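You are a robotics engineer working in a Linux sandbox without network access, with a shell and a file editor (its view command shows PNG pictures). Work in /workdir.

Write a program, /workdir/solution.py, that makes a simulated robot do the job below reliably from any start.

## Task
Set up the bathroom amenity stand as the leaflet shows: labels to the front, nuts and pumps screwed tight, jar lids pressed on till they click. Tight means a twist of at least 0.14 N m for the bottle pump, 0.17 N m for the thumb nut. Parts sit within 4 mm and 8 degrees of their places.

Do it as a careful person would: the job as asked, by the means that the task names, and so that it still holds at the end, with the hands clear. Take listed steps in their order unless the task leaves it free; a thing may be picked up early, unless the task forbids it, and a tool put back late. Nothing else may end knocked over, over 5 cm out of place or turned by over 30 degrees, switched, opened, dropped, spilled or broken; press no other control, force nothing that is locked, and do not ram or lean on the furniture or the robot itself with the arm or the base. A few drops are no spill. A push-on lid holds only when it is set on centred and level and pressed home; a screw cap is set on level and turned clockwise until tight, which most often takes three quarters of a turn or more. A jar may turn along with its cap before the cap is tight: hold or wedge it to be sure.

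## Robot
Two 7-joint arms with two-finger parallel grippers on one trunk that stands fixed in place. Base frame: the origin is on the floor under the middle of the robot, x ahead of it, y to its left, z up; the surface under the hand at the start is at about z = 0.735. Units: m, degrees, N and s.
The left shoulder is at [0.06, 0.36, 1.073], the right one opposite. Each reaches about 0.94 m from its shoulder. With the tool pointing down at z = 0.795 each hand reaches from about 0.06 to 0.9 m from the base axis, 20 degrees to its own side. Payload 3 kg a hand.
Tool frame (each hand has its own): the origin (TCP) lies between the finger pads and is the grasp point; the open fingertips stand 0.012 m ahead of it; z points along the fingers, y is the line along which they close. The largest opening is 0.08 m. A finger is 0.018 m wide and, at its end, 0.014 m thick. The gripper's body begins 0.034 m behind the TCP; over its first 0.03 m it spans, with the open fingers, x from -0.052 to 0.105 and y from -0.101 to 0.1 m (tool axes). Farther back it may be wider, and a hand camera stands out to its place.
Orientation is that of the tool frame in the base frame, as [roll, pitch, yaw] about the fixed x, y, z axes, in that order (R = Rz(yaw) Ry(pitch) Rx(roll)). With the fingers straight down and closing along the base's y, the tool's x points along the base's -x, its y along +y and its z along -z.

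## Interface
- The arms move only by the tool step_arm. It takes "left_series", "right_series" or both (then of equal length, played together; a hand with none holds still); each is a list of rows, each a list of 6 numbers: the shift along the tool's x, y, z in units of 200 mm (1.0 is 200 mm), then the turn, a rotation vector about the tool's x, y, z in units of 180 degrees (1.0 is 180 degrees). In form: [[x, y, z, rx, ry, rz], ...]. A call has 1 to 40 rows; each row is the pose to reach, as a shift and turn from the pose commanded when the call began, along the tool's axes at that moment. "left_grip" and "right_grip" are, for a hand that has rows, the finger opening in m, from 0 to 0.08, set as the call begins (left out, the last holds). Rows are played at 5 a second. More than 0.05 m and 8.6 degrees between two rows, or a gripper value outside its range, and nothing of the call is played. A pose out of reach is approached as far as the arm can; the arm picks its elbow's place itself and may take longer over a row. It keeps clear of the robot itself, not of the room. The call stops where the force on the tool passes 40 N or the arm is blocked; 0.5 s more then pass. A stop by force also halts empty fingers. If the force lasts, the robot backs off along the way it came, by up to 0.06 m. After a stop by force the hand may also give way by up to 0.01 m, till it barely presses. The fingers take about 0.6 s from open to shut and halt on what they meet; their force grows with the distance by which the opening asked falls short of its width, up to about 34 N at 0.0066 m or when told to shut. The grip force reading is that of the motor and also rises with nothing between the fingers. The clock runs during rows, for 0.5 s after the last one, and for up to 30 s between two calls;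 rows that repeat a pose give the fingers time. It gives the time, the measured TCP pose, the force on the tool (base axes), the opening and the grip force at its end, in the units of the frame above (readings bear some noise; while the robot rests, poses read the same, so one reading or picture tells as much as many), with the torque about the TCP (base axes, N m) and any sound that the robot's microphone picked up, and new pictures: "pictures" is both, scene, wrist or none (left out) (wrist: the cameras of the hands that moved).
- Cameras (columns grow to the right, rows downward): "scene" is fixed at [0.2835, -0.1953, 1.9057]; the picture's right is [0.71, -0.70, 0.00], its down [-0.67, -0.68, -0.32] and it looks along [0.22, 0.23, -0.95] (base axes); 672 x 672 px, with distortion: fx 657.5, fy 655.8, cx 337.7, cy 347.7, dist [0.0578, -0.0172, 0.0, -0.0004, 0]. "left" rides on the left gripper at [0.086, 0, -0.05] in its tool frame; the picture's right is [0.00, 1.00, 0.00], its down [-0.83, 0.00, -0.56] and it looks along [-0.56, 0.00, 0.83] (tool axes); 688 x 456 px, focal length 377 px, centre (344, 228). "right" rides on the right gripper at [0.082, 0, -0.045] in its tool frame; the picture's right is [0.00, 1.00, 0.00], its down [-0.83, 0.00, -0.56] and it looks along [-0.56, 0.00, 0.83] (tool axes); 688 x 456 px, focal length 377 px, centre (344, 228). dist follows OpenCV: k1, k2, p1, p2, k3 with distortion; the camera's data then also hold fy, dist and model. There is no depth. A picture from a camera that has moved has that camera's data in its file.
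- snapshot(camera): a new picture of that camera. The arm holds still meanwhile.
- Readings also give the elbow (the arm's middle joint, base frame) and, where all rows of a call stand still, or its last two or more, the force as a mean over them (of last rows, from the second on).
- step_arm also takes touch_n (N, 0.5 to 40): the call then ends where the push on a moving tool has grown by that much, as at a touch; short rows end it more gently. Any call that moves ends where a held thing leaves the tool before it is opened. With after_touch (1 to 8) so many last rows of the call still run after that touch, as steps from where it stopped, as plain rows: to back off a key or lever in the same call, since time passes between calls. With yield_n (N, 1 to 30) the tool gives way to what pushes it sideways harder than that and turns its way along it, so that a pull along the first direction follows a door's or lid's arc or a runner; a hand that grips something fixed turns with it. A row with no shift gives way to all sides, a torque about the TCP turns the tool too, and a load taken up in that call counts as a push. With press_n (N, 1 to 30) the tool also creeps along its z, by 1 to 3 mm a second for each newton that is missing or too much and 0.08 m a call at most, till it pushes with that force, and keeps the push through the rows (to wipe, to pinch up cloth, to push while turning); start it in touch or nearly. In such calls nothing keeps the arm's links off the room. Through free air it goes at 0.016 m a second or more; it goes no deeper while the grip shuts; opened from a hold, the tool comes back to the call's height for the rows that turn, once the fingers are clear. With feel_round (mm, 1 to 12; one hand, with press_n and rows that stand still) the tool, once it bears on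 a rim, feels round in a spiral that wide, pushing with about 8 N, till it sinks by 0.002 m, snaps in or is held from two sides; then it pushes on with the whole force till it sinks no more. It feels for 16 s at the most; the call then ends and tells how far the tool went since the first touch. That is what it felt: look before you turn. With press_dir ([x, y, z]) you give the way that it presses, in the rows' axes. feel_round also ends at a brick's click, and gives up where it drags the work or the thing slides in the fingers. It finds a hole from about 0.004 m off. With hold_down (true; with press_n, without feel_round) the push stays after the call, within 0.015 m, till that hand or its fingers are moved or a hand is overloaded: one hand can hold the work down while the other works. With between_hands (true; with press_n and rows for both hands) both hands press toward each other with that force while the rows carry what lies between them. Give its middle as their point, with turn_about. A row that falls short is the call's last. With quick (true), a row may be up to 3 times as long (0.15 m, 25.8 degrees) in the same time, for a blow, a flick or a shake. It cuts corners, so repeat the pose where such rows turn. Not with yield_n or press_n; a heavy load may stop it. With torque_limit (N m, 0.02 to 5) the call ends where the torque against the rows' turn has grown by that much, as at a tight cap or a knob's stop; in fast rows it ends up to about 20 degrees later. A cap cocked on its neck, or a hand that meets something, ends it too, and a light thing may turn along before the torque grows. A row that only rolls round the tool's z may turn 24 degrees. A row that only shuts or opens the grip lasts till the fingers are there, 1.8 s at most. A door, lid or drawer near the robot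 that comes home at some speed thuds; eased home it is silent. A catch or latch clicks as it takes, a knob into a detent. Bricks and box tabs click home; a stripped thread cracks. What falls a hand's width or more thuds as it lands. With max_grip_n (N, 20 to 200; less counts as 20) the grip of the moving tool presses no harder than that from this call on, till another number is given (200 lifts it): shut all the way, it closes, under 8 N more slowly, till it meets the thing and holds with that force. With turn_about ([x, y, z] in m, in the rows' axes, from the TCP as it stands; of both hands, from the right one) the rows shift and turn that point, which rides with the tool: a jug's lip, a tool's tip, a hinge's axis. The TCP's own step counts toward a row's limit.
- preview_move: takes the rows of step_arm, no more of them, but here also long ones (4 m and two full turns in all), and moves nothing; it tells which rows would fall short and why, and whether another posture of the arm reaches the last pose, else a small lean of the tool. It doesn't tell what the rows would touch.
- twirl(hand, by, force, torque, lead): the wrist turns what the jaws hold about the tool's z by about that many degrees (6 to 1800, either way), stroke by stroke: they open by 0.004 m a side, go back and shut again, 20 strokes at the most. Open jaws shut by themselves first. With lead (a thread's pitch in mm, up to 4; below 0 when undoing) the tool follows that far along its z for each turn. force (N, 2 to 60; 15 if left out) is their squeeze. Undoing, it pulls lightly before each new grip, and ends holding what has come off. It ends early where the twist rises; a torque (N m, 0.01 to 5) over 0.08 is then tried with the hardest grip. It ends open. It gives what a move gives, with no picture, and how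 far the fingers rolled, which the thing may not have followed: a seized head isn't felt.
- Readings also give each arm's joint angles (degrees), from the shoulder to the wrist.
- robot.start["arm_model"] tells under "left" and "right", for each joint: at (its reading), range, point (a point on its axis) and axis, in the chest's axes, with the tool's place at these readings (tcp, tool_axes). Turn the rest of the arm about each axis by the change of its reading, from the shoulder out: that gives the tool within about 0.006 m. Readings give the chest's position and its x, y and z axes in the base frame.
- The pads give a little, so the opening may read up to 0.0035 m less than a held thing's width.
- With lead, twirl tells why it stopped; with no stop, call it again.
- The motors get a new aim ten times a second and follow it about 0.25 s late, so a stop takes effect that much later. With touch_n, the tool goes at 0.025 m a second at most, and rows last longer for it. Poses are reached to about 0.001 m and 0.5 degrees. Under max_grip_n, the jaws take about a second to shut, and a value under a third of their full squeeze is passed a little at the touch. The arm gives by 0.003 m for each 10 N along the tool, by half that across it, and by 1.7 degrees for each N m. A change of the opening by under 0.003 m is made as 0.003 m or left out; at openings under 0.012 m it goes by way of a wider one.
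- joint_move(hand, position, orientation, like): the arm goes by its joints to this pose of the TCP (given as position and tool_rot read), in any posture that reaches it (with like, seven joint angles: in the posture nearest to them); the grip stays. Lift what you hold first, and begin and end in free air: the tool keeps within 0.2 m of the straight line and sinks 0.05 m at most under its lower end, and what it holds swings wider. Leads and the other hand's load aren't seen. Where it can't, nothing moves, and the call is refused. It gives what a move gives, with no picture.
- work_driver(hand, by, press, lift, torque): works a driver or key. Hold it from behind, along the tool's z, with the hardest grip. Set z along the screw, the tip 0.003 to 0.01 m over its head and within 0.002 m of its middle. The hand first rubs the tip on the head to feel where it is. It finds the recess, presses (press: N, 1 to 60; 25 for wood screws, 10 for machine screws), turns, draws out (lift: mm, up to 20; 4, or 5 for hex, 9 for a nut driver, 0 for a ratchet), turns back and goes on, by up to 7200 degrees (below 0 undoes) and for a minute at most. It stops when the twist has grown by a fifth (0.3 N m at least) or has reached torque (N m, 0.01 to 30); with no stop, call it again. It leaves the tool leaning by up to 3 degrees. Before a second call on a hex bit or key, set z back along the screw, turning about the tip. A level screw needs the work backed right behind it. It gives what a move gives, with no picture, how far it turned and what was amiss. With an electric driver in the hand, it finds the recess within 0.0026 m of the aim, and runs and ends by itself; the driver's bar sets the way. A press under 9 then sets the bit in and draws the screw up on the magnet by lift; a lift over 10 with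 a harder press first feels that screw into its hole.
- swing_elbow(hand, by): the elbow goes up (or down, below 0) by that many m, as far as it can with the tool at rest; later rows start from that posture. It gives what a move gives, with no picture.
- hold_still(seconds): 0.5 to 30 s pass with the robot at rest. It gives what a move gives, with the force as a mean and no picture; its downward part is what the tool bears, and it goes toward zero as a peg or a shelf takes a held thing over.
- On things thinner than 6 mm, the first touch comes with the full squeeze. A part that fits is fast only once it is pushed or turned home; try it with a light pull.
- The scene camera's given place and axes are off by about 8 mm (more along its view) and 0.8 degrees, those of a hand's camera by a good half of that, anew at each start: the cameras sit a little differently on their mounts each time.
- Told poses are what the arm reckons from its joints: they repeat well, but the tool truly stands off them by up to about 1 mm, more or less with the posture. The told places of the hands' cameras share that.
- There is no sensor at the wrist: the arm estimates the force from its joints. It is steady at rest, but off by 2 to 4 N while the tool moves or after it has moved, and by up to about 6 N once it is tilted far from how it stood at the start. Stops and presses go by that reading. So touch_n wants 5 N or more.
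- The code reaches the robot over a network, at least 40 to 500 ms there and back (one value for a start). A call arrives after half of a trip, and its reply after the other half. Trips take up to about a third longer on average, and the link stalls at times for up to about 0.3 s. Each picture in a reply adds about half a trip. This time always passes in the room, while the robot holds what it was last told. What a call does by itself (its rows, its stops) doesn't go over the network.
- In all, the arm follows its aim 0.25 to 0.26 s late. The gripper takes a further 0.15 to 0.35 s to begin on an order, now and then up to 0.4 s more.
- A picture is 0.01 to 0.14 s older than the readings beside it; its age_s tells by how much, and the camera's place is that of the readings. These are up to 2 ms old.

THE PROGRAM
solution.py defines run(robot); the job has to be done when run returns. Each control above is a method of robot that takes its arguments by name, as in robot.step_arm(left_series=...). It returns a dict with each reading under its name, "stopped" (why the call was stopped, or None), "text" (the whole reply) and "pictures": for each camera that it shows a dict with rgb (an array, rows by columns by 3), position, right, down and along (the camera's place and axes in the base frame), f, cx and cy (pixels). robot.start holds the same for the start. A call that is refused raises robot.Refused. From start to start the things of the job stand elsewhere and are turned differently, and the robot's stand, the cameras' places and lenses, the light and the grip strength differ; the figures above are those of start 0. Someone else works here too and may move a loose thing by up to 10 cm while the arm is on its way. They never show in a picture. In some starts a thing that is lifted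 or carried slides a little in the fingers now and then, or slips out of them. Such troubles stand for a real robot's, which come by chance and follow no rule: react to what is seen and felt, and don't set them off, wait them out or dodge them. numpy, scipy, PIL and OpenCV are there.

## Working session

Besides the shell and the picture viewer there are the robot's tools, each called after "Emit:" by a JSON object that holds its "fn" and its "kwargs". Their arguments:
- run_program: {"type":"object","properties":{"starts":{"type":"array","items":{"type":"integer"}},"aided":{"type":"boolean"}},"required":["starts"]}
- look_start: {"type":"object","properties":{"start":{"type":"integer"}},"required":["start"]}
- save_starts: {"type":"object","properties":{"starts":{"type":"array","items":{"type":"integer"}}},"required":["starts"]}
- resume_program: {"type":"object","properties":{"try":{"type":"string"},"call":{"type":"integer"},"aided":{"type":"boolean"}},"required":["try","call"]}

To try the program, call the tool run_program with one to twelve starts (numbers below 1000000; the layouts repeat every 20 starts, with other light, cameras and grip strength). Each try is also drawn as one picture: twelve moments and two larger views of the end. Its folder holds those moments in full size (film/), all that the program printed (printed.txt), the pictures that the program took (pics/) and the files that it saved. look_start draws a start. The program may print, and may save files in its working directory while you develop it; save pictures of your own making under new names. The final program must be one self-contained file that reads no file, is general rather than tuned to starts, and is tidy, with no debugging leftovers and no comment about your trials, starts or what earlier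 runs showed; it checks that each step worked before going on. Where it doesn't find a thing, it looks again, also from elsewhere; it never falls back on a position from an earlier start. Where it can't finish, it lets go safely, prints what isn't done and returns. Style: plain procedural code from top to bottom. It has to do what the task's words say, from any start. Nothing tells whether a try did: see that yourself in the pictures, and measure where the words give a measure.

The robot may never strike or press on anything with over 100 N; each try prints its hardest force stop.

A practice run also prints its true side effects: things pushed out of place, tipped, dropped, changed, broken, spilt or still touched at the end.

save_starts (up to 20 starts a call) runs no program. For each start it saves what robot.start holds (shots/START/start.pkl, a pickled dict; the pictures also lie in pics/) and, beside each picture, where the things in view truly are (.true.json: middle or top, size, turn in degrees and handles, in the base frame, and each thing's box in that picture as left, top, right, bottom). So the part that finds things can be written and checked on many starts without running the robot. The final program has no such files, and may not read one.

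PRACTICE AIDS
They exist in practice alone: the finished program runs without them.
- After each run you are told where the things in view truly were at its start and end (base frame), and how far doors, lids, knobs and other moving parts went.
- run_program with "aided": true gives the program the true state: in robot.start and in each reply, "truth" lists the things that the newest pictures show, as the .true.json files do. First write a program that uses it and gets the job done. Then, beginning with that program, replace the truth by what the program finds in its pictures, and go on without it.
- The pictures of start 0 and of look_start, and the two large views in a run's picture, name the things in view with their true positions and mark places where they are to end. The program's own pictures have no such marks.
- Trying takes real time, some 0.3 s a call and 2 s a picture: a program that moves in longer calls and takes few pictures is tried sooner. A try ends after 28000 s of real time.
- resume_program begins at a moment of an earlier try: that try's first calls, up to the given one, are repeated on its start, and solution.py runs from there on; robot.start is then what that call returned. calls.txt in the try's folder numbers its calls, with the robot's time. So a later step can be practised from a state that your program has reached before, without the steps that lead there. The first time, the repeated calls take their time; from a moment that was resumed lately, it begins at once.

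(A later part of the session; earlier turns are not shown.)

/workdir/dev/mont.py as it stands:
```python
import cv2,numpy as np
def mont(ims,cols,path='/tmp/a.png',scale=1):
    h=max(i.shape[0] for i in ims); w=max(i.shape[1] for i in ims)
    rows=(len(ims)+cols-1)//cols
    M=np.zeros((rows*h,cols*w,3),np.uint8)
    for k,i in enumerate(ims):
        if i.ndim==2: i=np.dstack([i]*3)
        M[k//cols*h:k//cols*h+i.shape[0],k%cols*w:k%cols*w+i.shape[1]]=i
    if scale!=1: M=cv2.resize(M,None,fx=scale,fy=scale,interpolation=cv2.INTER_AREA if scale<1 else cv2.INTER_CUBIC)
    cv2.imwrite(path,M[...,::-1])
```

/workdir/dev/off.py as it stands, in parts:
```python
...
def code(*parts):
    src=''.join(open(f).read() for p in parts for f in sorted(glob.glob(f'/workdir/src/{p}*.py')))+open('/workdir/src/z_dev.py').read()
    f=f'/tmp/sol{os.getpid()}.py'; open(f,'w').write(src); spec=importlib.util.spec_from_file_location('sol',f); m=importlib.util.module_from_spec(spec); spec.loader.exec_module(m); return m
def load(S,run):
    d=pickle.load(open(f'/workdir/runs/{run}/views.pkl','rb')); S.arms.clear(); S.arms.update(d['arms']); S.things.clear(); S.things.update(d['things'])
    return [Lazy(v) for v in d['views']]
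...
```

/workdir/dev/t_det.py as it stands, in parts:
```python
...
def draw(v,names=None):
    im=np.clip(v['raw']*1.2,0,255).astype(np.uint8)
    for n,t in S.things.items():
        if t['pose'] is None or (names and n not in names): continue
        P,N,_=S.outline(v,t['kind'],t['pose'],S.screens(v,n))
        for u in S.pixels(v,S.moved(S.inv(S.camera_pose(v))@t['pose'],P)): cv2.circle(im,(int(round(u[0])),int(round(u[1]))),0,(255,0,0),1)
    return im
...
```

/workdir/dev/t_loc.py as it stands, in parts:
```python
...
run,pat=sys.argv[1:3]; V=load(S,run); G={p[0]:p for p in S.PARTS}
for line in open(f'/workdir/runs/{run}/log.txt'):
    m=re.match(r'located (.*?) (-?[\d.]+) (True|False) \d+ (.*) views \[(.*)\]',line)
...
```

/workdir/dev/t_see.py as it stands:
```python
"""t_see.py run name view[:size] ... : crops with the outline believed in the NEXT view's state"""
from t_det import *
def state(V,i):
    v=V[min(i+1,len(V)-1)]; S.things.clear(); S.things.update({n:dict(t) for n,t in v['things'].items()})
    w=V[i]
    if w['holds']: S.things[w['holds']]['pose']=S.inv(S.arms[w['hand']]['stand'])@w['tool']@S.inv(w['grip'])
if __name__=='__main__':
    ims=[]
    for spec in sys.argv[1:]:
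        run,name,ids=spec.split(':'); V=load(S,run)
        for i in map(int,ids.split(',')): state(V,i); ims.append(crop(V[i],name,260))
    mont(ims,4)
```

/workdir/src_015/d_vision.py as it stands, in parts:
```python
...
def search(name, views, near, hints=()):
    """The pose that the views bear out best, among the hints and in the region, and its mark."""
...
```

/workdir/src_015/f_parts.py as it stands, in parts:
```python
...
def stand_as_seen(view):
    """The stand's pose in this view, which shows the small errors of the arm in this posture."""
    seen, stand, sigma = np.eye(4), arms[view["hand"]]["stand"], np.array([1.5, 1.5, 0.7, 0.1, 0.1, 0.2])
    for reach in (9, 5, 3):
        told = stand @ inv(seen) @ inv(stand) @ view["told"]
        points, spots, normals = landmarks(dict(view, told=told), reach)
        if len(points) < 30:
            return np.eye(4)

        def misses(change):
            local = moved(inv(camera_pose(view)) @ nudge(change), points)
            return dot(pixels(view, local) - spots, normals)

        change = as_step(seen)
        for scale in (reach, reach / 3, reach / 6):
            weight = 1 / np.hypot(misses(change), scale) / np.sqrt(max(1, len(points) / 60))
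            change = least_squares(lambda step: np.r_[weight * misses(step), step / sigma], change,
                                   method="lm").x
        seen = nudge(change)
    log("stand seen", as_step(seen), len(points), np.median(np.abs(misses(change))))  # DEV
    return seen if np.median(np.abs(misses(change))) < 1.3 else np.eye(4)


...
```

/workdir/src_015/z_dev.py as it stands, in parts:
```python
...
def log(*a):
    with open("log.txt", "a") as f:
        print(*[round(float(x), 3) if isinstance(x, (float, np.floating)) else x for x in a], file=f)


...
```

View /workdir/runs/015_start172/film.png

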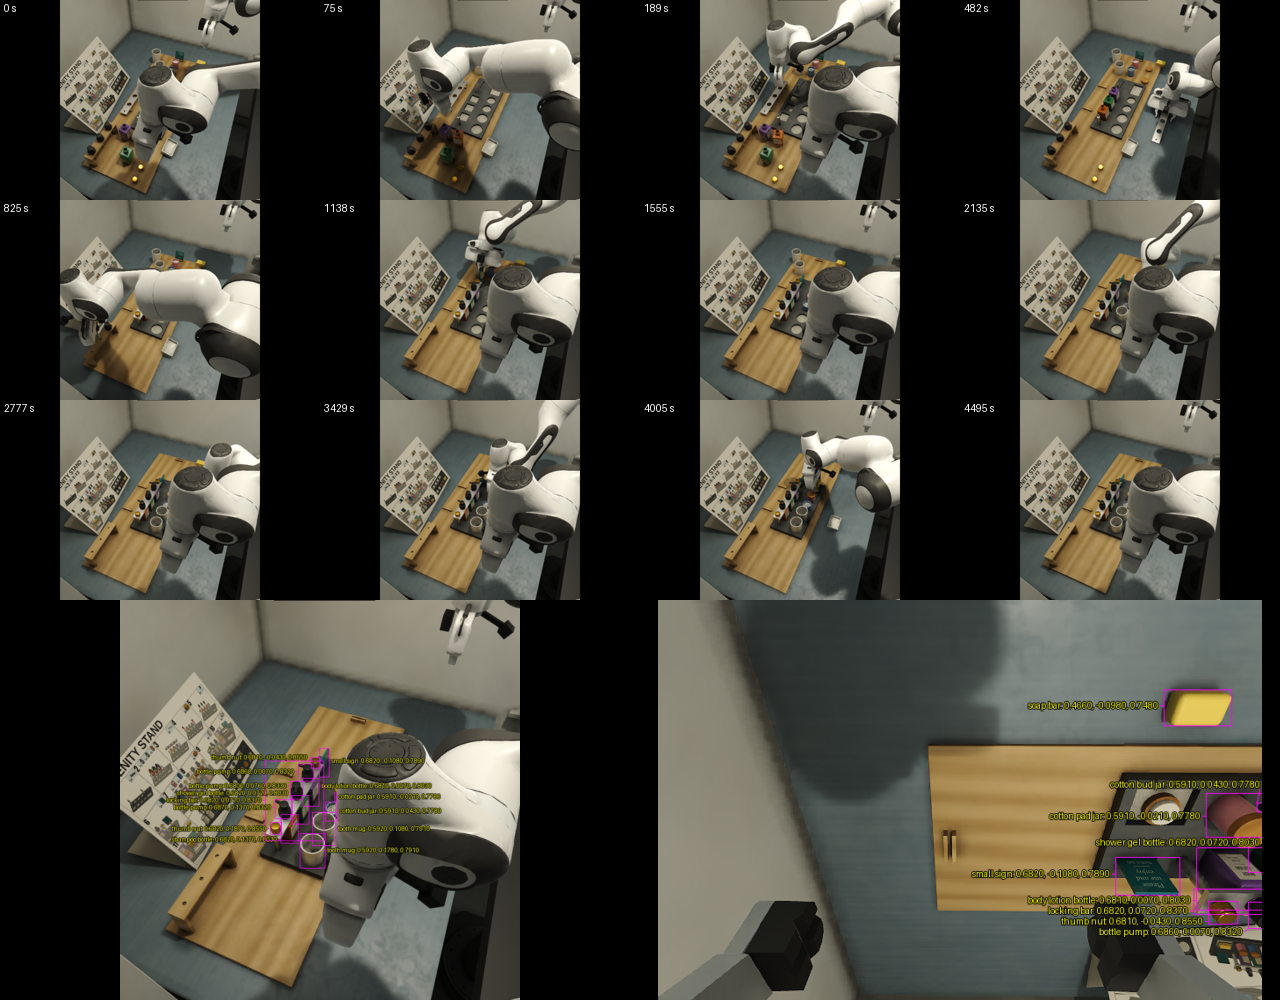

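```bash
cd /workdir; cat dev/t_det.py | head -30; cat > dev/t_drop.py <<'EOF'
"""t_drop.py run pattern: logged locates after a drop, with truth and pictures"""
from off import *
import re
S=code(*'abcdef'); np.set_printoptions(precision=1,suppress=True,linewidth=200)
run,pat=sys.argv[1:3]; V=load(S,run); on=False
for line in open(f'/workdir/runs/{run}/log.txt'):
    if line.startswith('====='): on=False
    if line.startswith('DROP') and re.search(pat,line): on=True; k=0
    if on and not line.startswith(('  ','stand seen','lost','label','nozzle','offset')):
        k+=1
        if k<int(sys.argv[3]): print(re.sub(r'\s+',' ',line.replace('np.float64',''))[:200])
EOF
cd dev; python3 t_drop.py 015_start172 "blue jar's lid" 8;  python3 t_drop.py 015_start168 "blue jar's lid" 8; python3 t_drop.py 015_start171 "bar" 6; python3 t_drop.py 015_start169 "bar" 6; python3 - <<'EOF'
import pickle
d=pickle.load(open('/workdir/runs/015_start172/views.pkl','rb')); print(d['views'][100]['truth'])
EOF
```

```text
from off import *
import time
S=code('a','b','c','d'); S.log=lambda *a:None
PARTS=[('bottle_o','orange'),('bottle_g','green'),('bottle_p','purple'),('jar_p','pink'),('jar_b','blue'),('soap','yellow'),('sign','teal'),('lid_1','tan'),('lid_2','tan'),('nut_1','brass'),('nut_2','brass'),('pump_1','black'),('pump_2','black'),('pump_3','black'),('bar','white'),('mug_1','white'),('mug_2','white'),('dish','white')]
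def prep(run):
    V=load(S,run)
    for h in S.arms:
        S.arms[h].setdefault('gain',np.ones(3,np.float32))
        if run<'009': S.balance_white(h,[v for v in V[:13] if v['hand']==h])
        elif run<'010':
            W=[v for v in V[1:] if v['hand']==h]; S.arms[h]['stand']=S.pose(*S.arms[h]['stand'][:2,3],735); S.arms[h]['mount']=np.eye(4)
            S.calibrate(h,W[:5]+W[15:],(20,16,12,8,5,3,2,2))
    return V
def draw(v,names=None):
    im=np.clip(v['raw']*1.2,0,255).astype(np.uint8)
    for n,t in S.things.items():
        if t['pose'] is None or (names and n not in names): continue
        P,N,_=S.outline(v,t['kind'],t['pose'],S.screens(v,n))
        for u in S.pixels(v,S.moved(S.inv(S.camera_pose(v))@t['pose'],P)): cv2.circle(im,(int(round(u[0])),int(round(u[1]))),0,(255,0,0),1)
    return im
if __name__=='__main__':
  for s in map(int,sys.argv[1:]):
    V=prep(glob.glob(f'/workdir/runs/00[89]_start{s}')[-1].split('/')[-1]); V=V[:23] if len(V)<30 else V; T=truth(s)
    for n,c in PARTS: S.things[n]=dict(kind=n.split('_')[0],colour=c,pose=None,base=None)
    o=[];t0=time.time()
    for n,c in PARTS:
        k=n.split('_')[0]; H={'bar':[S.pose(155,0,21)],'sign':[S.pose(35,-405,9,90)],'pump':[S.pose(145,y,90) for y in (261,323,385)]}.get(k,[])
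        m,p=S.search(n,V,((-380,-610),(400,600)),H)
        if k=='bottle' and p is not None:
            p,sure=S.face_label(n,p,S.best_views(V,S.middle_of(k,p),n,8)); o+=[] if sure else ['UNSURE']
DROP blue jar's lid [-51.5 -64.79 121.76 0.42 0.3 109.55] 
TROUBLE blue jar's lid the left hand didn't arrive: dropped for a test True 
way up blue jar's lid [(0.41), (0.19)] [0.41 0.19] 
located blue jar's lid 0.416 False 3 None views [143, 144, 145] 
stock blue jar's lid 0.391 [144.07 250.59 20. 34.65 34.91 -84.63] 
TROUBLE blue jar's lid it isn't to be seen True 
stock blue jar's lid 0.519 [144.62 251. 27.97 69.93 61.09 -78.07] 
DROP blue jar's lid [-51.63 -79.85 121.82 0.71 0.45 146.09] 
TROUBLE blue jar's lid the right hand didn't arrive: dropped for a test True 
located blue jar's lid 0.174 False 3 None views [303, 304, 305] 
stock blue jar's lid 0.311 [ 148.83 245.4 25.36 48.43 29.43 -109.49] 
TROUBLE blue jar's lid it isn't to be seen True 
stock blue jar's lid 0.444 [145.66 227.03 31.28 -78.02 63.19 78.02] 
TROUBLE blue jar's lid it isn't to be seen True 
DROP locking bar [-75.82 125.73 147.5 -0.06 0.12 -0.12] 
TROUBLE locking bar the right hand didn't arrive: dropped for a test True 
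located locking bar 0.38 False 3 None views [83, 84, 85] 
stock locking bar 0.549 [244.88 -36.18 10.91 -1.84 -19.12 -1.94] 
TROUBLE locking bar it isn't to be seen True 
DROP locking bar [-89.21 98.36 147.15 -0.17 0.35 0.03] 
TROUBLE locking bar the right hand didn't arrive: dropped for a test True 
located locking bar 0.361 False 3 None views [79, 80, 81] 
stock locking bar 0.399 [-50.23 -63.59 27.39 0. -0. 178.24] 
TROUBLE locking bar it isn't to be seen True 
[{'name': 'tooth mug', 'centre': [0.743, -0.211, 0.783], 'size': [0.057, 0.056, 0.078], 'yaw': 22.0, 'tilt': 0, 'foot_top_z': [0.744, 0.822]}, {'name': 'tooth mug', 'centre': [0.808, -0.312, 0.783], 'size': [0.057, 0.056, 0.078], 'yaw': 92.0, 'tilt': 0, 'foot_top_z': [0.744, 0.822]}, {'name': 'cotton bud jar', 'centre': [0.672, -0.225, 0.77], 'size': [0.044, 0.044, 0.052], 'yaw': -90.0, 'tilt': 0, 'foot_top_z': [0.744, 0.796]}, {'name': 'cotton pad jar', 'centre': [0.672, -0.303, 0.77], 'size': [0.044, 0.044, 0.052], 'yaw': -90.0, 'tilt': 0, 'foot_top_z': [0.744, 0.796]}, {'name': 'soap dish', 'centre': [0.499, 0.24, 0.753], 'size': [0.076, 0.054, 0.024], 'yaw': -92.0, 'tilt': 12, 'foot_top_z': [0.735, 0.77]}, {'name': 'small sign', 'centre': [0.67, -0.375, 0.781], 'size': [0.056, 0.005, 0.074], 'yaw': 0.0, 'tilt': 0, 'foot_top_z': [0.744, 0.818]}, {'name': 'shampoo bottle', 'centre': [0.682, 0.137, 0.803], 'size': [0.044, 0.044, 0.102], 'yaw': -90.0, 'tilt': 0, 'foot_top_z': [0.752, 0.854]}, {'name': 'shower gel bottle', 'centre': [0.682, 0.071, 0.803], 'size': [0.044, 0.044, 0.102], 'yaw': -91.0, 'tilt': 0, 'foot_top_z': [0.752, 0.854]}, {'name': 'body lotion bottle', 'centre': [0.681, 0.006, 0.803], 'size': [0.044, 0.044, 0.102], 'yaw': -91.0, 'tilt': 0, 'foot_top_z': [0.752, 0.854]}, {'name': 'locking bar', 'centre':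 [0.682, 0.072, 0.837], 'size': [0.26, 0.038, 0.008], 'yaw': -90.0, 'tilt': 0, 'foot_top_z': [0.833, 0.841]}, {'name': 'soap bar', 'centre': [0.527, -0.389, 0.757], 'size': [0.056, 0.036, 0.026], 'yaw': -3.0, 'tilt': 0, 'foot_top_z': [0.744, 0.77]}, {'name': 'bottle pump', 'centre': [0.687, 0.136, 0.832], 'size': [0.03, 0.04, 0.11], 'yaw': 81.0, 'tilt': 0, 'foot_top_z': [0.777, 0.887]}, {'name': 'bottle pump', 'centre': [0.68, 0.076, 0.833], 'size': [0.03, 0.04, 0.11], 'yaw': -158.0, 'tilt': 0, 'foot_top_z': [0.778, 0.888]}, {'name': 'bottle pump', 'centre': [0.686, 0.006, 0.832], 'size': [0.03, 0.04, 0.11], 'yaw': 89.0, 'tilt': 0, 'foot_top_z': [0.777, 0.887]}, {'name': 'thumb nut', 'centre': [0.681, 0.187, 0.855], 'size': [0.024, 0.024, 0.017], 'yaw': 165.0, 'tilt': 0, 'foot_top_z': [0.846, 0.863]}, {'name': 'thumb nut', 'centre': [0.681, -0.043, 0.855], 'size': [0.024, 0.024, 0.017], 'yaw': 104.0, 'tilt': 0, 'foot_top_z': [0.846, 0.863]}]
```

```bash
cd /workdir/dev; cat mont.py; cat > t_pic.py <<'EOF'
"""t_pic.py run:id[:name] ... : whole views (outline of name as believed next)"""
from t_see import *
ims=[]
for spec in sys.argv[1:]:
    run,ids,*name=spec.split(':'); V=load(S,run if '_' in run else '015_start'+run)
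    for i in map(int,ids.split(',')):
        state(V,i); im=draw(V[i],name or ['-']); cv2.putText(im,f'{run} {i}',(5,20),0,.7,(255,255,0),2); ims.append(im)
rows=[np.hstack((ims+[0*ims[0]]*3)[k:k+3]) for k in range(0,len(ims),3)]
cv2.imwrite('/tmp/a.png',cv2.resize(np.vstack(rows),None,fx=.75,fy=.75,interpolation=cv2.INTER_AREA)[...,::-1])
EOF
python3 t_pic.py 172:143,144,145 168:303,304,305 171:83,84,85 169:79,80,81
```

```text
import cv2,numpy as np
def mont(ims,cols,path='/tmp/a.png',scale=1):
    h=max(i.shape[0] for i in ims); w=max(i.shape[1] for i in ims)
    rows=(len(ims)+cols-1)//cols
    M=np.zeros((rows*h,cols*w,3),np.uint8)
    for k,i in enumerate(ims):
        if i.ndim==2: i=np.dstack([i]*3)
        M[k//cols*h:k//cols*h+i.shape[0],k%cols*w:k%cols*w+i.shape[1]]=i
    if scale!=1: M=cv2.resize(M,None,fx=scale,fy=scale,interpolation=cv2.INTER_AREA if scale<1 else cv2.INTER_CUBIC)
    cv2.imwrite(path,M[...,::-1])
```

View /tmp/a.png

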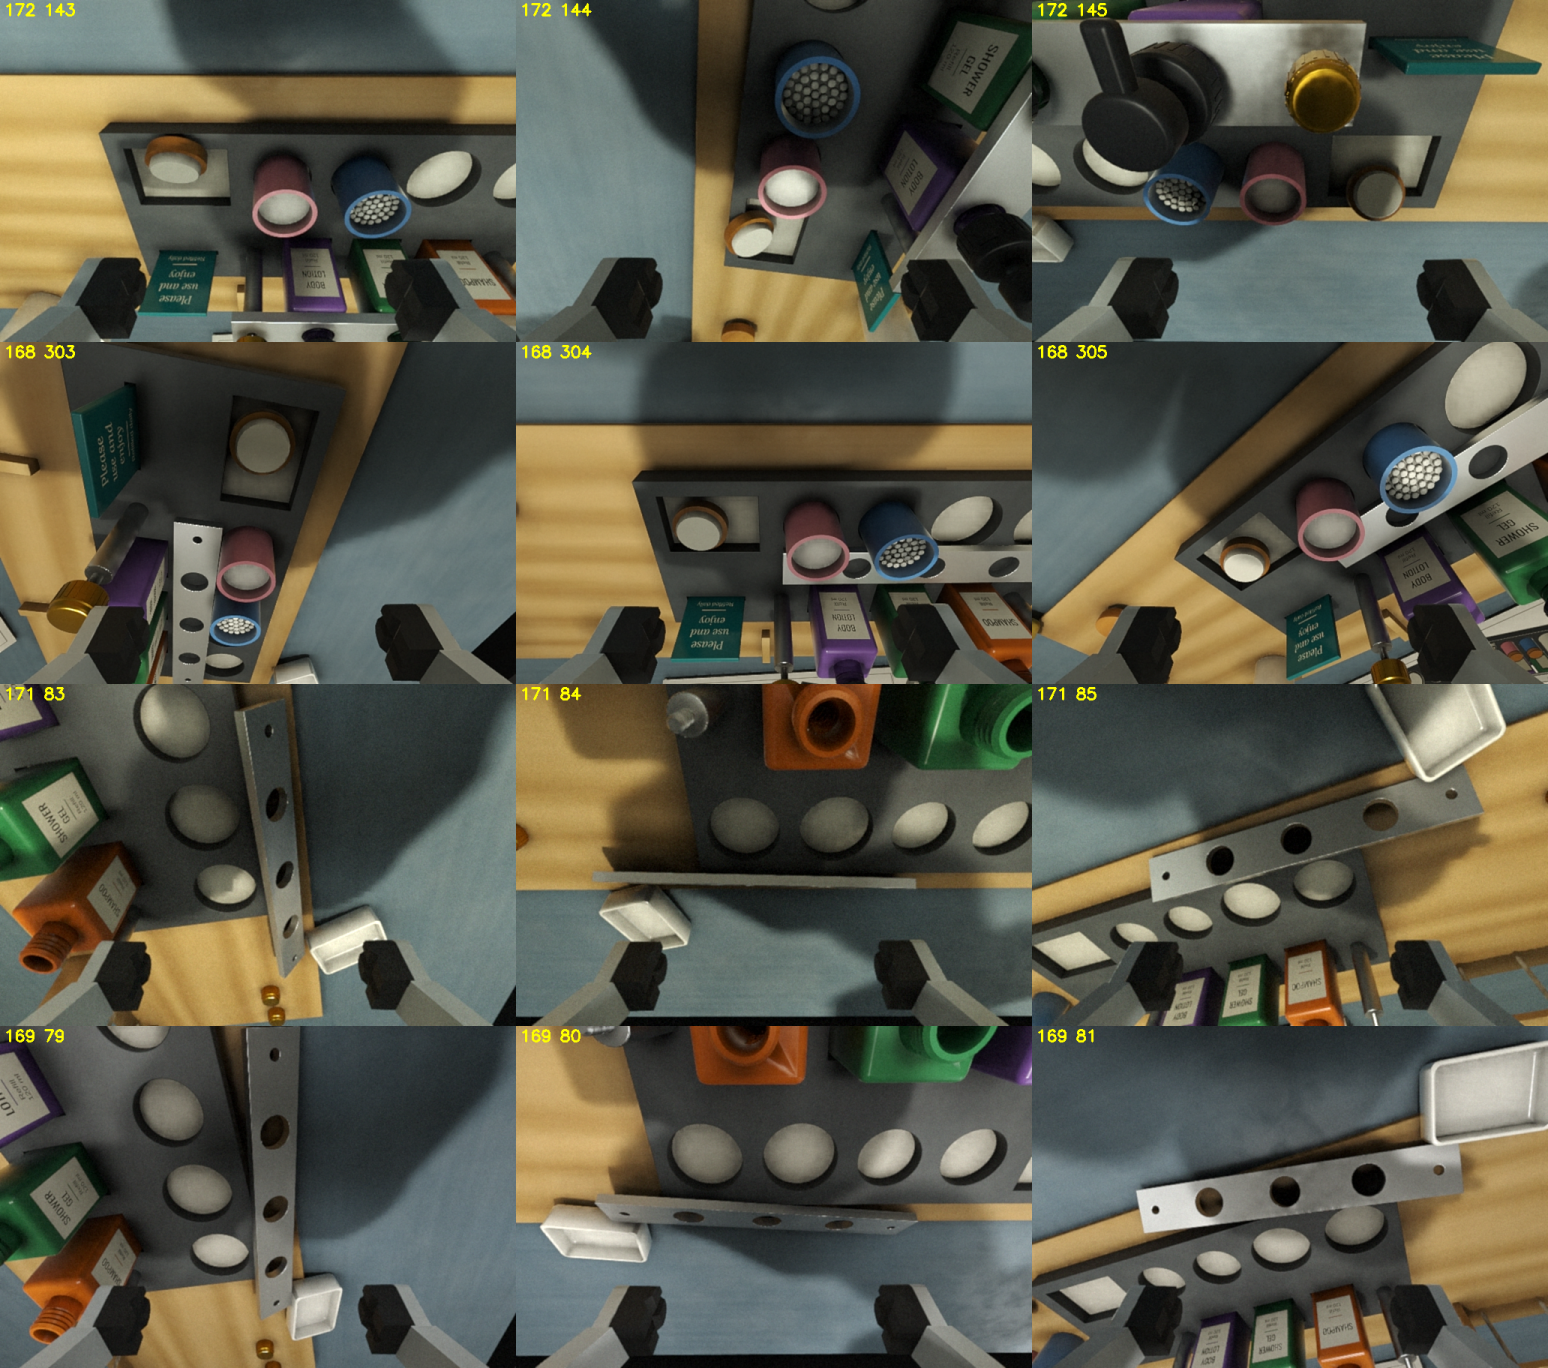

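```bash
cd /workdir/dev; python3 t_drop.py 015_start171 "pump" 9 | cut -c1-170; echo; python3 t_drop.py 015_start160 "pump|sign" 10 | cut -c1-170; echo; python3 t_drop.py 015_start168 "lotion pump|sign" 12 | cut -c1-170
```

```text
DROP shampoo pump [ 44.65 107.31 220.8 -0.06 -0.45 -3.88] 
TROUBLE shampoo pump the left hand didn't arrive: dropped for a test True 
located shampoo pump 0.456 False 3 [ 24.76 170.78 23.97 -7.54 89.77 7.55] views [169, 170, 171] 
located shampoo pump 0.335 False 3 None views [172, 173, 174] 
stock shampoo pump 0.397 [-407.2 20.16 3.67 -8.87 70.72 54.19] 
TROUBLE shampoo pump it isn't to be seen True 
stock shampoo pump 0.498 [-389.68 96.88 4.88 -66.78 -91.87 29.61] 
TROUBLE shampoo pump it isn't to be seen True 
DROP shower gel pump [ 65.81 101.6 246.14 0.03 0.04 -2.88] 
TROUBLE shower gel pump the left hand didn't arrive: dropped for a test True 
located shower gel pump 0.659 True 2 [ 66.67 122.98 97.52 0.45 -3.17 -4.6 ] views [243, 244] 
TROUBLE shower gel pump the fingers didn't find it True 
located shower gel pump 0.8 True 4 [ 69.83 124.43 100.72 4.21 -8.68 -8.18] views [245, 246, 247, 248] 
TROUBLE shower gel pump the fingers didn't find it True 
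located shower gel pump 0.76 True 4 [ 69.91 124.55 100.57 3.74 -9.14 -5.67] views [249, 250, 251, 252] 
TROUBLE shower gel pump the fingers didn't find it True 
DROP body lotion pump [115.7 180.25 220.46 0.02 0.05 -0.18] 
TROUBLE body lotion pump the left hand didn't arrive: dropped for a test True 
located body lotion pump 0.558 False 5 [ 47.77 142.49 24.11 -25.03 87.22 -21.93] views [275, 276, 277, 278, 279] 
located body lotion pump 0.742 True 2 [ 91.2 144.14 46.57 -135.44 26.53 113.37] views [280, 281] 
plan body lotion pump left relay 21.671 grip [ -4.96 0. -1.08 -152.23 0. 96.05] askew [ 15.66 -5.79 -30.68] 30 47.528 48 to [-196.1 403.36 14.95 90.73 52.38 -90.73] 
before grasp body lotion pump 0.806 0.418 [-0.01 -0.02 0.05] [ 0.76 -0.6 0.04] view 282 
TROUBLE body lotion pump it can't be lifted True 
located body lotion pump 0.772 True 4 [ 92.04 138.99 46.69 -132.44 31.03 107.62] views [284, 285, 286, 287] 

DROP body lotion pump [ 59.06 16.97 244.53 -0.03 0. -3.3 ] 
TROUBLE body lotion pump the left hand didn't arrive: dropped for a test True 
located body lotion pump 0.76 True 2 [ 71. 56.82 101.16 1.72 -3.54 -13.01] views [151, 152] 
located body lotion pump 0.686 True 2 [ 70.82 56.69 100.42 1.07 -4.13 -10.56] views [153, 154] 
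TROUBLE body lotion pump the fingers didn't find it True 
located body lotion pump 0.756 True 2 [ 70.81 56.86 101.1 0.9 -4.22 -10.56] views [155, 156] 
TROUBLE body lotion pump the fingers didn't find it True 
located body lotion pump 0.787 True 3 [ 70.92 56.83 101.21 2.03 -5.55 -14.05] views [157, 158, 159] 
TROUBLE body lotion pump the fingers didn't find it True 
DROP sign [ 44.63 -149.48 93.52 -0.08 0.5 176.42] 
TROUBLE sign the right hand didn't arrive: dropped for a test True 
way up sign [(0.92), (0.92)] [1.82 0.22] 
located sign 0.922 True 2 [ 46.02 -198.44 23.91 22.14 87.64 24.9 ] views [184, 185] 
way up sign [(0.88), (0.87)] [1.78 0.17] 
located sign 0.876 True 2 [ 46.29 -197.99 24.55 21.97 87.48 24.41] views [186, 187] 
TROUBLE sign the fingers didn't find it True 
way up sign [(0.92), (0.91)] [1.79 0.22] 
located sign 0.914 True 2 [ 46.72 -201.24 24.06 19.56 89.17 25.94] views [188, 189] 

DROP body lotion pump [ 93.72 118.88 245.15 0.34 -0.05 -1.53] 
TROUBLE body lotion pump the left hand didn't arrive: dropped for a test True 
located body lotion pump 0.234 False 3 None views [151, 152, 153] 
stock body lotion pump 0.305 [-411.25 -263.51 14.98 -15.28 99.34 -78.4 ] 
TROUBLE body lotion pump it isn't to be seen True 
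stock blue jar 0.543 [ 28.1 -247.93 8.76 0.01 -0. 26.76] 
stock body lotion pump 0.713 [139.53 60.39 23.92 -25.59 -94.53 69.06] 
located body lotion pump 0.907 True 2 [139.72 60.63 23.95 -25.57 -94.53 69.09] views [190, 191] 
plan body lotion pump right relay 12.016 grip [ 1. -1.73 8. 90.73 -52.38 90.73] askew [-0. 0. -0.] 30 48 48 to [-224.59 51.75 14.99 -64.24 -64.24 23.51] 
before grasp body lotion pump 0.866 0.954 [ 0.02 -0.02 -0.52] [-0.2 0.01 0.02] view 192 
TROUBLE body lotion pump the fingers met something True 
DROP sign [ 38.63 -270.99 94.07 0.62 -0.23 135.14] 
TROUBLE sign the right hand didn't arrive: dropped for a test True 
located sign 0.438 False 3 None views [211, 212, 213] 
stock sign 0.352 [ 49.35 -269.72 36.47 47.37 44.14 -61.42] 
TROUBLE sign it isn't to be seen True 
stock sign 0.497 [ 3.7 -317.09 29.34 -53.57 71.02 -19.36] 
TROUBLE sign it isn't to be seen True 
stock sign 0.889 [ 37.45 -280.75 8.43 22.52 34.85 -62.12] 
way up sign [(0.93), (0.81)] [1.38 0.46] 
located sign 0.931 True 2 [ 37.55 -281.51 10.25 22.25 35.3 -62.19] views [268, 269] 
plan sign right final 5.249 grip [-13.33 0. 63.79 -61.56 0. 169.14] askew [-0. 0. 0.] 55.0 65.0 65.0 to [ 45.4 -138.2 16.9 0. 0. 180. ] 
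```

```bash
cd /workdir/dev; python3 t_pic.py 171:169,170,171 "171:245,246,247:shower gel pump" 168:151,152,153 168:211,212,213; grep -A42 "^DROP sign" ../runs/015_start160/log.txt | grep -v "^  e" | tail -24 | cut -c1-190; grep -B12 -m1 "TROUBLE body lotion pump the fingers met" ../runs/015_start168/log.txt | cut -c1-230
```

```text
  c674 r t2178.7 n2 w80  [ 131.3 -197.3  172.7] [-0.  0. -1.] W 79.8 F [-0.1, 1.9, 0.8] q [13, 32, -2, 98, 1, 50, -169] model 50 168  
  c675 r t2179.8 n2 wNone  [ 131.5 -197.3  172.2] [ 0. -0. -1.] W 79.8 F [0.7, 0.4, 0.8] q [14, 32, -2, 98, 1, 50, -168] model 50 167  
  c676 r t2183.3 n13 w80  [  74.1 -245.8  172.4] [ 0.  0. -1.] W 79.8 F [1.0, 2.8, -0.5] q [27, 23, -19, 114, 11, 44, -78] model 43 71  
  c677 r t2185.7 n2 wNone  [  74.3 -245.5  172.4] [ 0. -0. -1.] W 79.8 F [1.5, 1.2, 0.0] q [10, 22, -1, 114, 1, 44, -71] model 43 71  
way up sign [np.float64(0.88), np.float64(0.87)] [1.78 0.17]
located sign 0.876 True 2 [  46.29 -197.99   24.55   21.97   87.48   24.41] views [186, 187]
offset sign 59.792 7.646 93.44
  c678 r t2192.7 n16 w0  [  81.8 -197.4  169.8] [-0.  0. -1.] W 0.0 F [1.5, -0.6, 0.9] q [30, 26, -18, 110, 11, 46, 51] model 45 -59  
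  c679 r t2195.4 n3 wNone  [  82.6 -196.7  116.6] [-0.  0. -1.] W 0.0 F [0.4, 1.5, 1.0] q [14, 30, 0, 110, 1, 39, 58] model 39 -58  
  c680 r t2197.8 n9 wNone  [  82.6 -196.7   62.1] [ 0.  0. -1.] W 0.0 F [0.8, 1.8, 1.4] q [14, 37, -1, 110, 1, 34, 58] model 34 -58  
  c681 r t2202.0 n17 wNone {'touch_n': 7} [  83.4 -197.5   47.1] [ 0.  0. -1.] W 0.0 F [0.2, 2.5, 5.5] q [14, 39, -1, 109, 1, 32, 57] model 32 -58  
TROUBLE sign the fingers didn't find it True
  c682 r t2203.3 n3 wNone  [  83.4 -197.5   47.1] [ 0.  0. -1.] W 0.0 F [0.2, 2.4, 5.6] q [14, 39, -1, 109, 1, 32, 57] model 32 -58  
  c683 r t2206.7 n14 wNone {'touch_n': 20} [  82.4 -197.6  104.7] [ 0.  0. -1.] W 0.0 F [0.7, 1.7, -1.6] q [14, 32, -1, 110, 1, 38, 58] model 38 -58  
  c684 r t2208.4 n5 w80  [  45.2 -165.1  173. ] [ 0. -0. -1.] W 80.2 F [2.1, 0.1, 0.4] q [17, 20, 0, 117, 0, 43, 57] model 43 -57  
  c685 r t2209.5 n2 wNone  [  45.3 -165.1  173. ] [-0.    0.01 -1.  ] W 80.2 F [1.9, 1.2, 0.5] q [16, 20, 1, 117, 0, 43, 57] model 43 -57  
  c686 r t2212.9 n13 w80  [  58.3 -239.7  174.1] [-0.01 -0.01 -1.  ] W 80.2 F [-0.2, 2.1, 0.3] q [-3, 20, 13, 117, -7, 44, -46] model 43 50  
  c687 r t2215.2 n2 wNone  [  58.2 -239.5  173.7] [ 0. -0. -1.] W 80.2 F [1.0, 1.1, 0.3] q [9, 20, 1, 118, 0, 43, -50] model 43 50  
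way up sign [np.float64(0.92), np.float64(0.91)] [1.79 0.22]
located sign 0.914 True 2 [  46.72 -201.24   24.06   19.56   89.17   25.94] views [188, 189]
offset sign 63.053 7.161 94.901
  c688 r t2219.8 n8 w0  [  83.5 -198.6  170.4] [-0.  0. -1.] W 0.0 F [0.1, 0.7, 1.3] q [2, 25, 11, 110, -7, 46, -103] model 45 107  
  c689 r t2222.3 n3 wNone  [  82.9 -198.7  114.8] [-0.  0. -1.] W 0.0 F [0.1, 1.6, 0.7] q [12, 31, 1, 110, -1, 39, -106] model 39 107  
  c690 r t2224.7 n9 wNone  [  83.4 -198.9   60.4] [ 0. -0. -1.] W 0.0 F [0.5, 0.4, 1.6] q [12, 37, 1, 110, -1, 34, -106] model 33 107  
  e r [  12.   62.   20.   43.  -18.   77. -135.] -> [  20.   61.    1.   43.   -1.   76. -140.] want [  21.   62.    0.   43.    0.   77. -140.] 
  c628 r t1924.7 n2 wNone  [170.6  34.2 172.1] [ 0. -0. -1.] W 79.9 F [0.0, -2.0, 1.7] q [20, 62, 1, 46, -1, 73, -139] model 72 140  
nozzle 18.0
located body lotion pump 0.907 True 2 [139.72  60.63  23.95 -25.57 -94.53  69.09] views [190, 191]
offset body lotion pump 126.356 -83.047 90.0
plan body lotion pump right relay 12.016 grip [  1.    -1.73   8.    90.73 -52.38  90.73] askew [-0.  0. -0.] 30 48 48 to [-224.59   51.75   14.99  -64.24  -64.24   23.51]
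  c629 r t1931.3 n7 w48  [132.3  57.5 170.4] [ 0. -0. -1.] W 48.0 F [0.0, -0.5, 2.3] q [17, 52, 10, 64, -9, 64, -183] model 64 187  
  e r [  17.   52.   10.   64.   -9.   64. -183.] -> [  21.   52.    3.   64.   -3.   64. -186.] want [  23.   52.    0.   64.   -0.   64. -187.] 
  c630 r t1933.8 n4 wNone  [132.4  57.2  85.4] [ 0. -0. -1.] W 48.0 F [-0.1, -0.6, 1.6] q [20, 59, 4, 64, -4, 57, -186] model 57 187  
before grasp body lotion pump 0.866 0.954 [ 0.02 -0.02 -0.52] [-0.2   0.01  0.02] view 192
  c631 r t1935.4 n4 wNone  [133.   56.2  68.4] [ 0. -0. -1.] W 48.0 F [0.9, 0.3, 2.4] q [22, 61, 2, 63, -2, 56, -186] model 56 186  
  c632 r t1939.2 n17 wNone {'touch_n': 9} [132.2  56.6  33.3] [ 0.  0. -1.] W 48.0 F [-0.6, -0.7, 1.5] q [21, 65, 2, 61, -3, 54, -186] model 54 187 stopped in row 15 (right hand): the force on the tool changed by as much as was as
TROUBLE body lotion pump the fingers met something True
```

View /tmp/a.png

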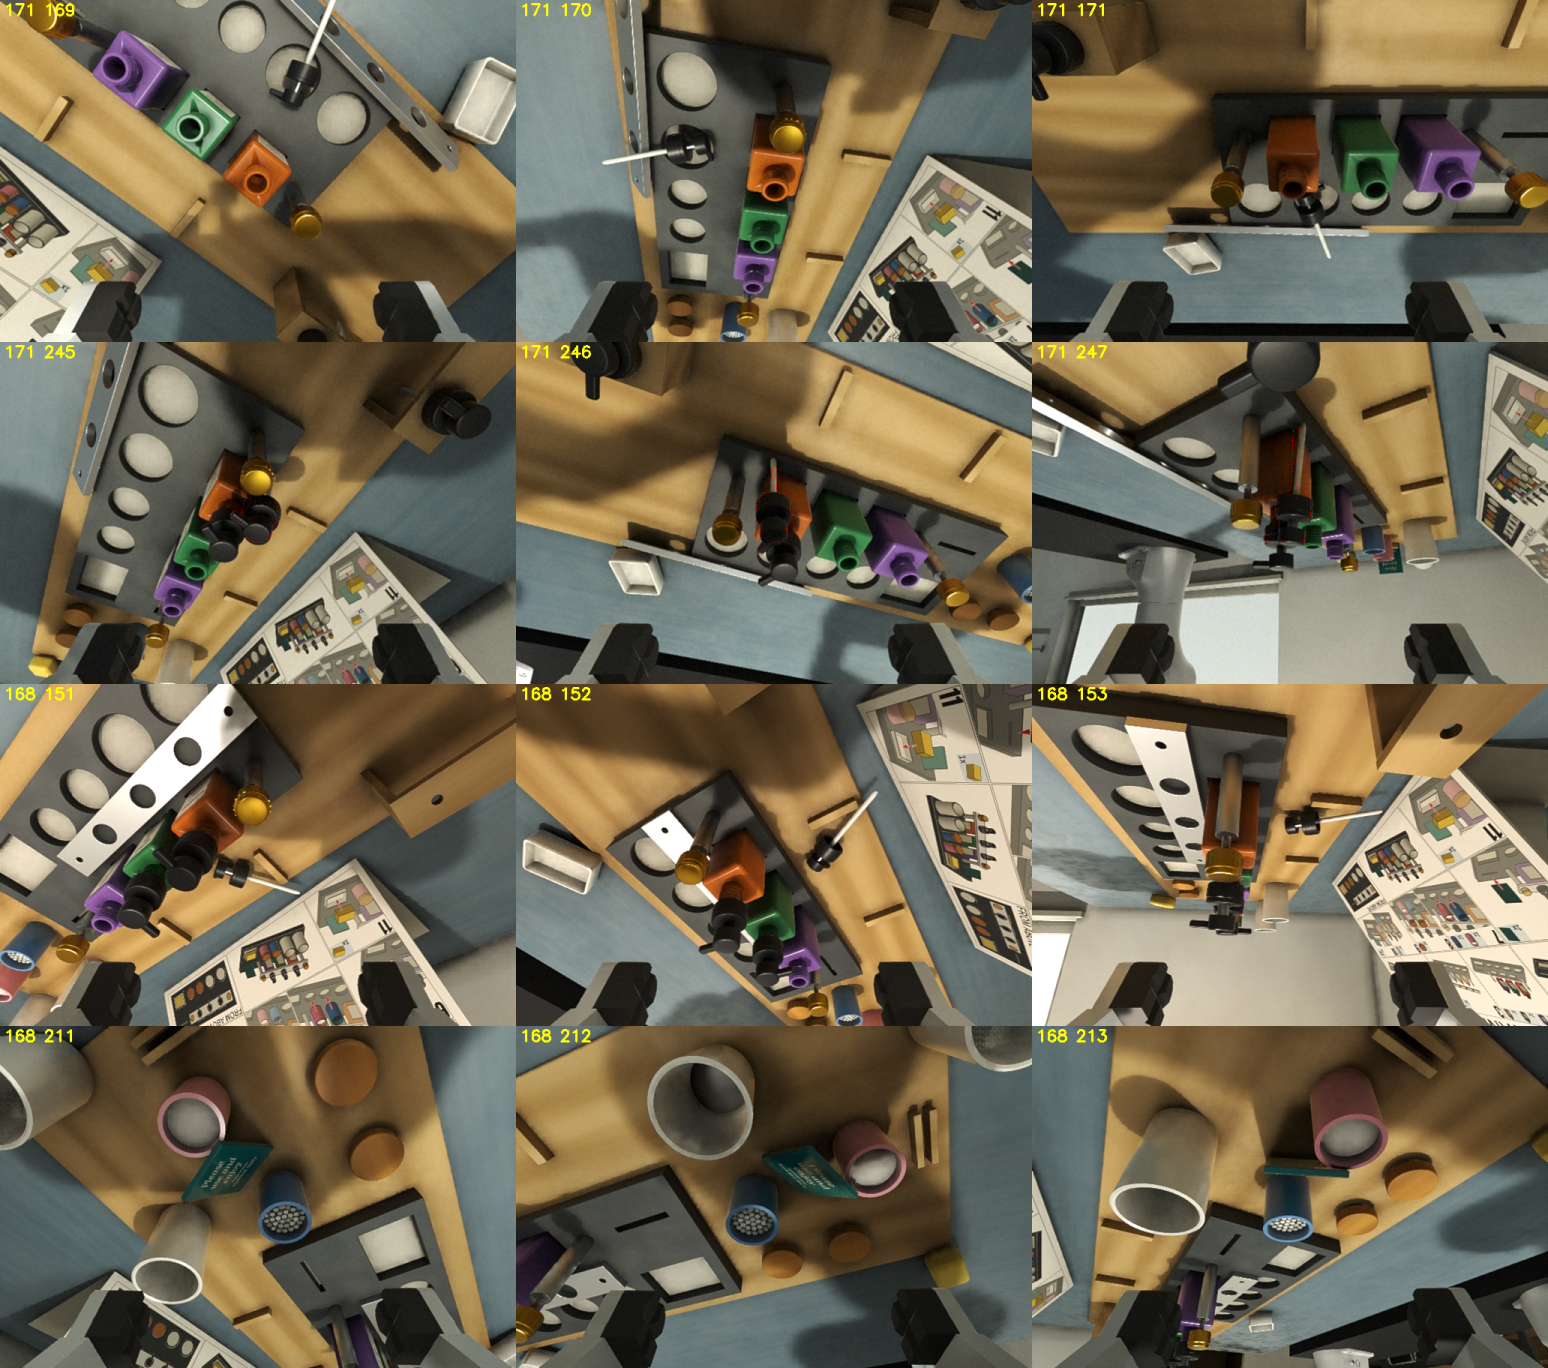

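```bash
cd /workdir/dev; for s in 179 164; do python3 t_drop.py 015_start$s "bar" 30 | grep -E "^(drag|located)" | head -6| cut -c1-140; done; grep -B3 -m1 "^drag" ../runs/015_start164/log.txt | cut -c1-330; echo; python3 t_drop.py 015_start169 "right mug|pink jar's|blue jar |soap dish" 14 | grep -v "^way up"| cut -c1-190; grep -n -i "force on the tool passed\|40 N\|blocked" ../runs/015_start169/log.txt | cut -c1-260 | head -4; grep -n "TROUBLE left thumb nut" -B6 ../runs/015_start160/log.txt | head -9 | cut -c1-420
```

```text
located locking bar 0.992 True 2 [-47.58 25.63 27.91 0. -0. 0.56] views [72, 73] 
drag locking bar [-51.96 -30. 0. ] 16 [-52.4 -30. -10.3] 
located locking bar 0.735 True 2 [-47.93 25.46 28.08 -0. -0. 0.24] views [74, 75] 
located locking bar 0.982 True 2 [-48.77 25.25 27.72 -0. -0. 0.17] views [76, 77] 
drag locking bar [-51.96 -30. 0. ] 16 [-52. -29.4 -10.4] 
located locking bar 0.696 True 2 [-49.03 25.53 29.13 0.13 0.19 0.18] views [78, 79] 
located locking bar 1.049 True 2 [-13.54 36.93 27.71 0. -0. 0.91] views [99, 100] 
drag locking bar [-86.93 -23.29 0. ] 23 [-86.93 -24.11 -15.38] 
located locking bar 0.874 True 2 [-27.63 33.49 27.94 -0. 0. -1.45] views [101, 102] 
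located locking bar 1.094 True 2 [-27.55 33.23 27.71 -0. 0. -1.46] views [103, 104] 
drag locking bar [-67.61 -18.12 0. ] 18 [-66.42 -17.73 -10.78] 
located locking bar 0.962 True 2 [-48.1 30.1 27.84 -0.01 -0. -0.13] views [105, 106] 
  c323 r t967.2 n9 wNone  [-15.8  37.8  59. ] [ 0.21  0.   -0.98] W 0.0 F [0.4, 0.3, -0.2] q [44, 37, -7, 114, -9, 20, 47] model 21 -48  
  c324 r t970.0 n18 wNone {'touch_n': 7} [-16.3  37.5  50.8] [ 0.21  0.   -0.98] W 0.0 F [0.2, 0.7, 0.2] q [44, 38, -7, 114, -9, 19, 47] model 20 -48 stopped in row 11 (right hand): the force on the tool changed by as much as was asked; the commanded pose now  
  c325 r t975.2 n23 wNone {'press_n': 7, 'press_dir': [0.2056016841914785, -0.004722146236026584, 0.9786243655215994]} [-103.2   13.4   35.4] [ 0.21  0.   -0.98] W 0.0 F [-0.6, 0.4, -0.6] q [52, 32, -12, 131, -12, 9, 54] model 11 -58  
drag locking bar [-86.93 -23.29   0.  ] 23 [-86.93 -24.11 -15.38]

DROP blue jar [ 9.79 -194.61 118.34 -0. -0.24 -178.12] 
TROUBLE blue jar the right hand didn't arrive: dropped for a test True 
located blue jar 1.0 False 5 [ 13.41 -212.77 30.75 68.9 69.52 -68.9 ] views [283, 284, 285, 286, 287] 
plan blue jar right relay 6.782 grip [ 0. 0. 50. -127.28 0. 127.28] askew [0. 0. 0.] 44 62 62 to [-227.75 125.72 22.03 -23.51 87.75 23.51] 
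before grasp blue jar 0.903 1.0 [-0.15 0. -0.27] [ 0.16 0.15 -0.09] view 288 
in hand blue jar 0.823 0.823 [-0.08 0.93 0.3 -0.01 -0.19 -0.49] view 289 
lowered blue jar -0.063 
DROP pink jar's lid [ -45.69 -78.86 121.84 -0.16 -0.18 -105.02] 
TROUBLE pink jar's lid the right hand didn't arrive: dropped for a test True 
located pink jar's lid 0.769 True 2 [ -46.59 -111.03 19.5 7.17 5.84 -101.56] views [319, 320] 
plan pink jar's lid right final 6.049 grip [ 0. 0. 24.2 0. 0. 150. ] askew [0. 0. 0.] 44.5 49.5 62.5 to [-45. -50. 62.8 0. 0. -15. ] 
before grasp pink jar's lid 0.942 0.834 [ 0.01 -0.04 -0.09] [-0.2 -0.39 0.23] view 321 
in hand pink jar's lid 0.586 0.751 [-1.19 -0.07 0.76 -0.35 1.94 -0.12] view 322 
base pink jar 0.937 0.65 [ 0.01 -0.17 0.02] 
lowered pink jar's lid 0.524 
located pink jar's lid 0.98 True 2 [-44.93 -50.57 63.77 0. 0. -12.34] views [323, 324] 
press 14 93.701 snap 
press 22 93.701 snap 
DROP right mug [-29.5 35.6 189.28 -0.42 -0.02 0.84] 
TROUBLE right mug the right hand didn't arrive: dropped for a test True 
located right mug 0.708 True 2 [-16.03 -10.37 49.44 29.96 52.75 -53.83] views [330, 331] 
located right mug 0.749 True 2 [-16.09 -10.92 50.16 29.94 52.88 -53.67] views [332, 333] 
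plan right mug right relay 12.933 grip [ -2.87 0. 84.78 -92.71 0. 154.29] askew [-1.1 -0. 14.81] 57.0 80 75.0 to [-321.33 138.86 25.77 -0. 88. -0. ] 
before grasp right mug 0.493 0.749 [-0.08 -0.05 -0.01] [-0.46 -0.2 -0.04] view 334 
TROUBLE right mug the fingers didn't find it True 
DROP soap dish [-78.59 4.46 111.35 0.27 -4.96 -3.65] 
TROUBLE soap dish the right hand didn't arrive: dropped for a test True 
located soap dish 0.612 False 3 [-134.51 52.14 12.02 -2.53 -19.56 14.03] views [370, 371, 372] 
located soap dish 0.705 False 5 [-134.86 51.96 11.91 28.45 -3.57 -163.52] views [373, 374, 375, 376, 377] 
plan soap dish right final 2.988 grip [-25.2 0. 24.5 4.71 4.71 -89.91] askew [ 0. 0. -0.] 3.0 21.0 21.0 to [ -45. -132.2 16.9 0. 0. 0. ] 
before grasp soap dish 0.824 0.887 [-0.1 0.12 -0.09] [-0.31 0.15 0.22] view 378 
in hand soap dish 0.629 0.629 [-0. 0.4 -0.16 -0.21 0.06 0.58] view 379 
1273:  c783 r t2361.6 n16 wNone {'press_n': 7, 'press_dir': [-0.0009061624664009876, -0.0022208209599314513, 0.9999971234077865]} [ 103.1 -194.8   22.1] [ 0.  0. -1.] W 9.9 F [0.2, 0.3, -1.0] q [8, 42, -4, 107, 5, 31, 1] model 31 -4 stopped in row 16 (right ha
563-before grasp left thumb nut 0.901 1.0 [ 0.08 -0.02  0.03] [ 0.44 -0.27  0.02] view 98
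564-  c330 l t1061.9 n4 wNone  [-55.5 399.8  65.3] [-0.  0. -1.] W 40.7 F [-1.9, -2.0, 0.3] q [-6, 19, 3, 142, -4, 19, -100] model 19 -102  
565-  c331 l t1066.0 n17 wNone {'touch_n': 9} [-55.1 400.3  23.3] [ 0.    0.01 -1.  ] W 40.7 F [-1.8, -1.3, 1.2] q [-5, 26, 2, 140, -5, 13, -98] model 13 -102  
566-  c332 l t1067.2 n1 w0 {'max_grip_n': 200} [-55.1 400.3  23.3] [ 0.    0.01 -1.  ] W 22.8 F [-1.7, -1.4, 0.9] q [-5, 26, 2, 140, -5, 13, -98] model 13 -102  
567-  c333 l t1070.7 n14 wNone {'touch_n': 10} [-54.8 400.1  82.6] [ 0.    0.01 -1.  ] W 22.8 F [-2.0, -0.9, -0.3] q [-7, 16, 4, 143, -4, 21, -99] model 21 -102  
568-  c334 l t1074.0 n23 wNone  [ -5.6 281.3 158.7] [-0. -0. -1.] W 0.0 F [-1.1, -0.7, -0.8] q [6, 13, 4, 131, -2, 36, -16] model 36 -18 stopped in row 14 (left hand): the held thing left the tool; the commanded pose is now the measured one ['heard: thud']
569:TROUBLE left thumb nut the left hand didn't arrive: stopped in row 14 (left hand): the held thing left the tool; the commanded pose is now the measured one True
--
583-  c342 l t1090.9 n4 wNone  [-12.5 299.2  83.5] [-0. -0. -1.] W 41.0 F [-2.4, 0.5, 0.6] q [4, 22, 5, 133, -4, 26, -125] model 26 -127  
```

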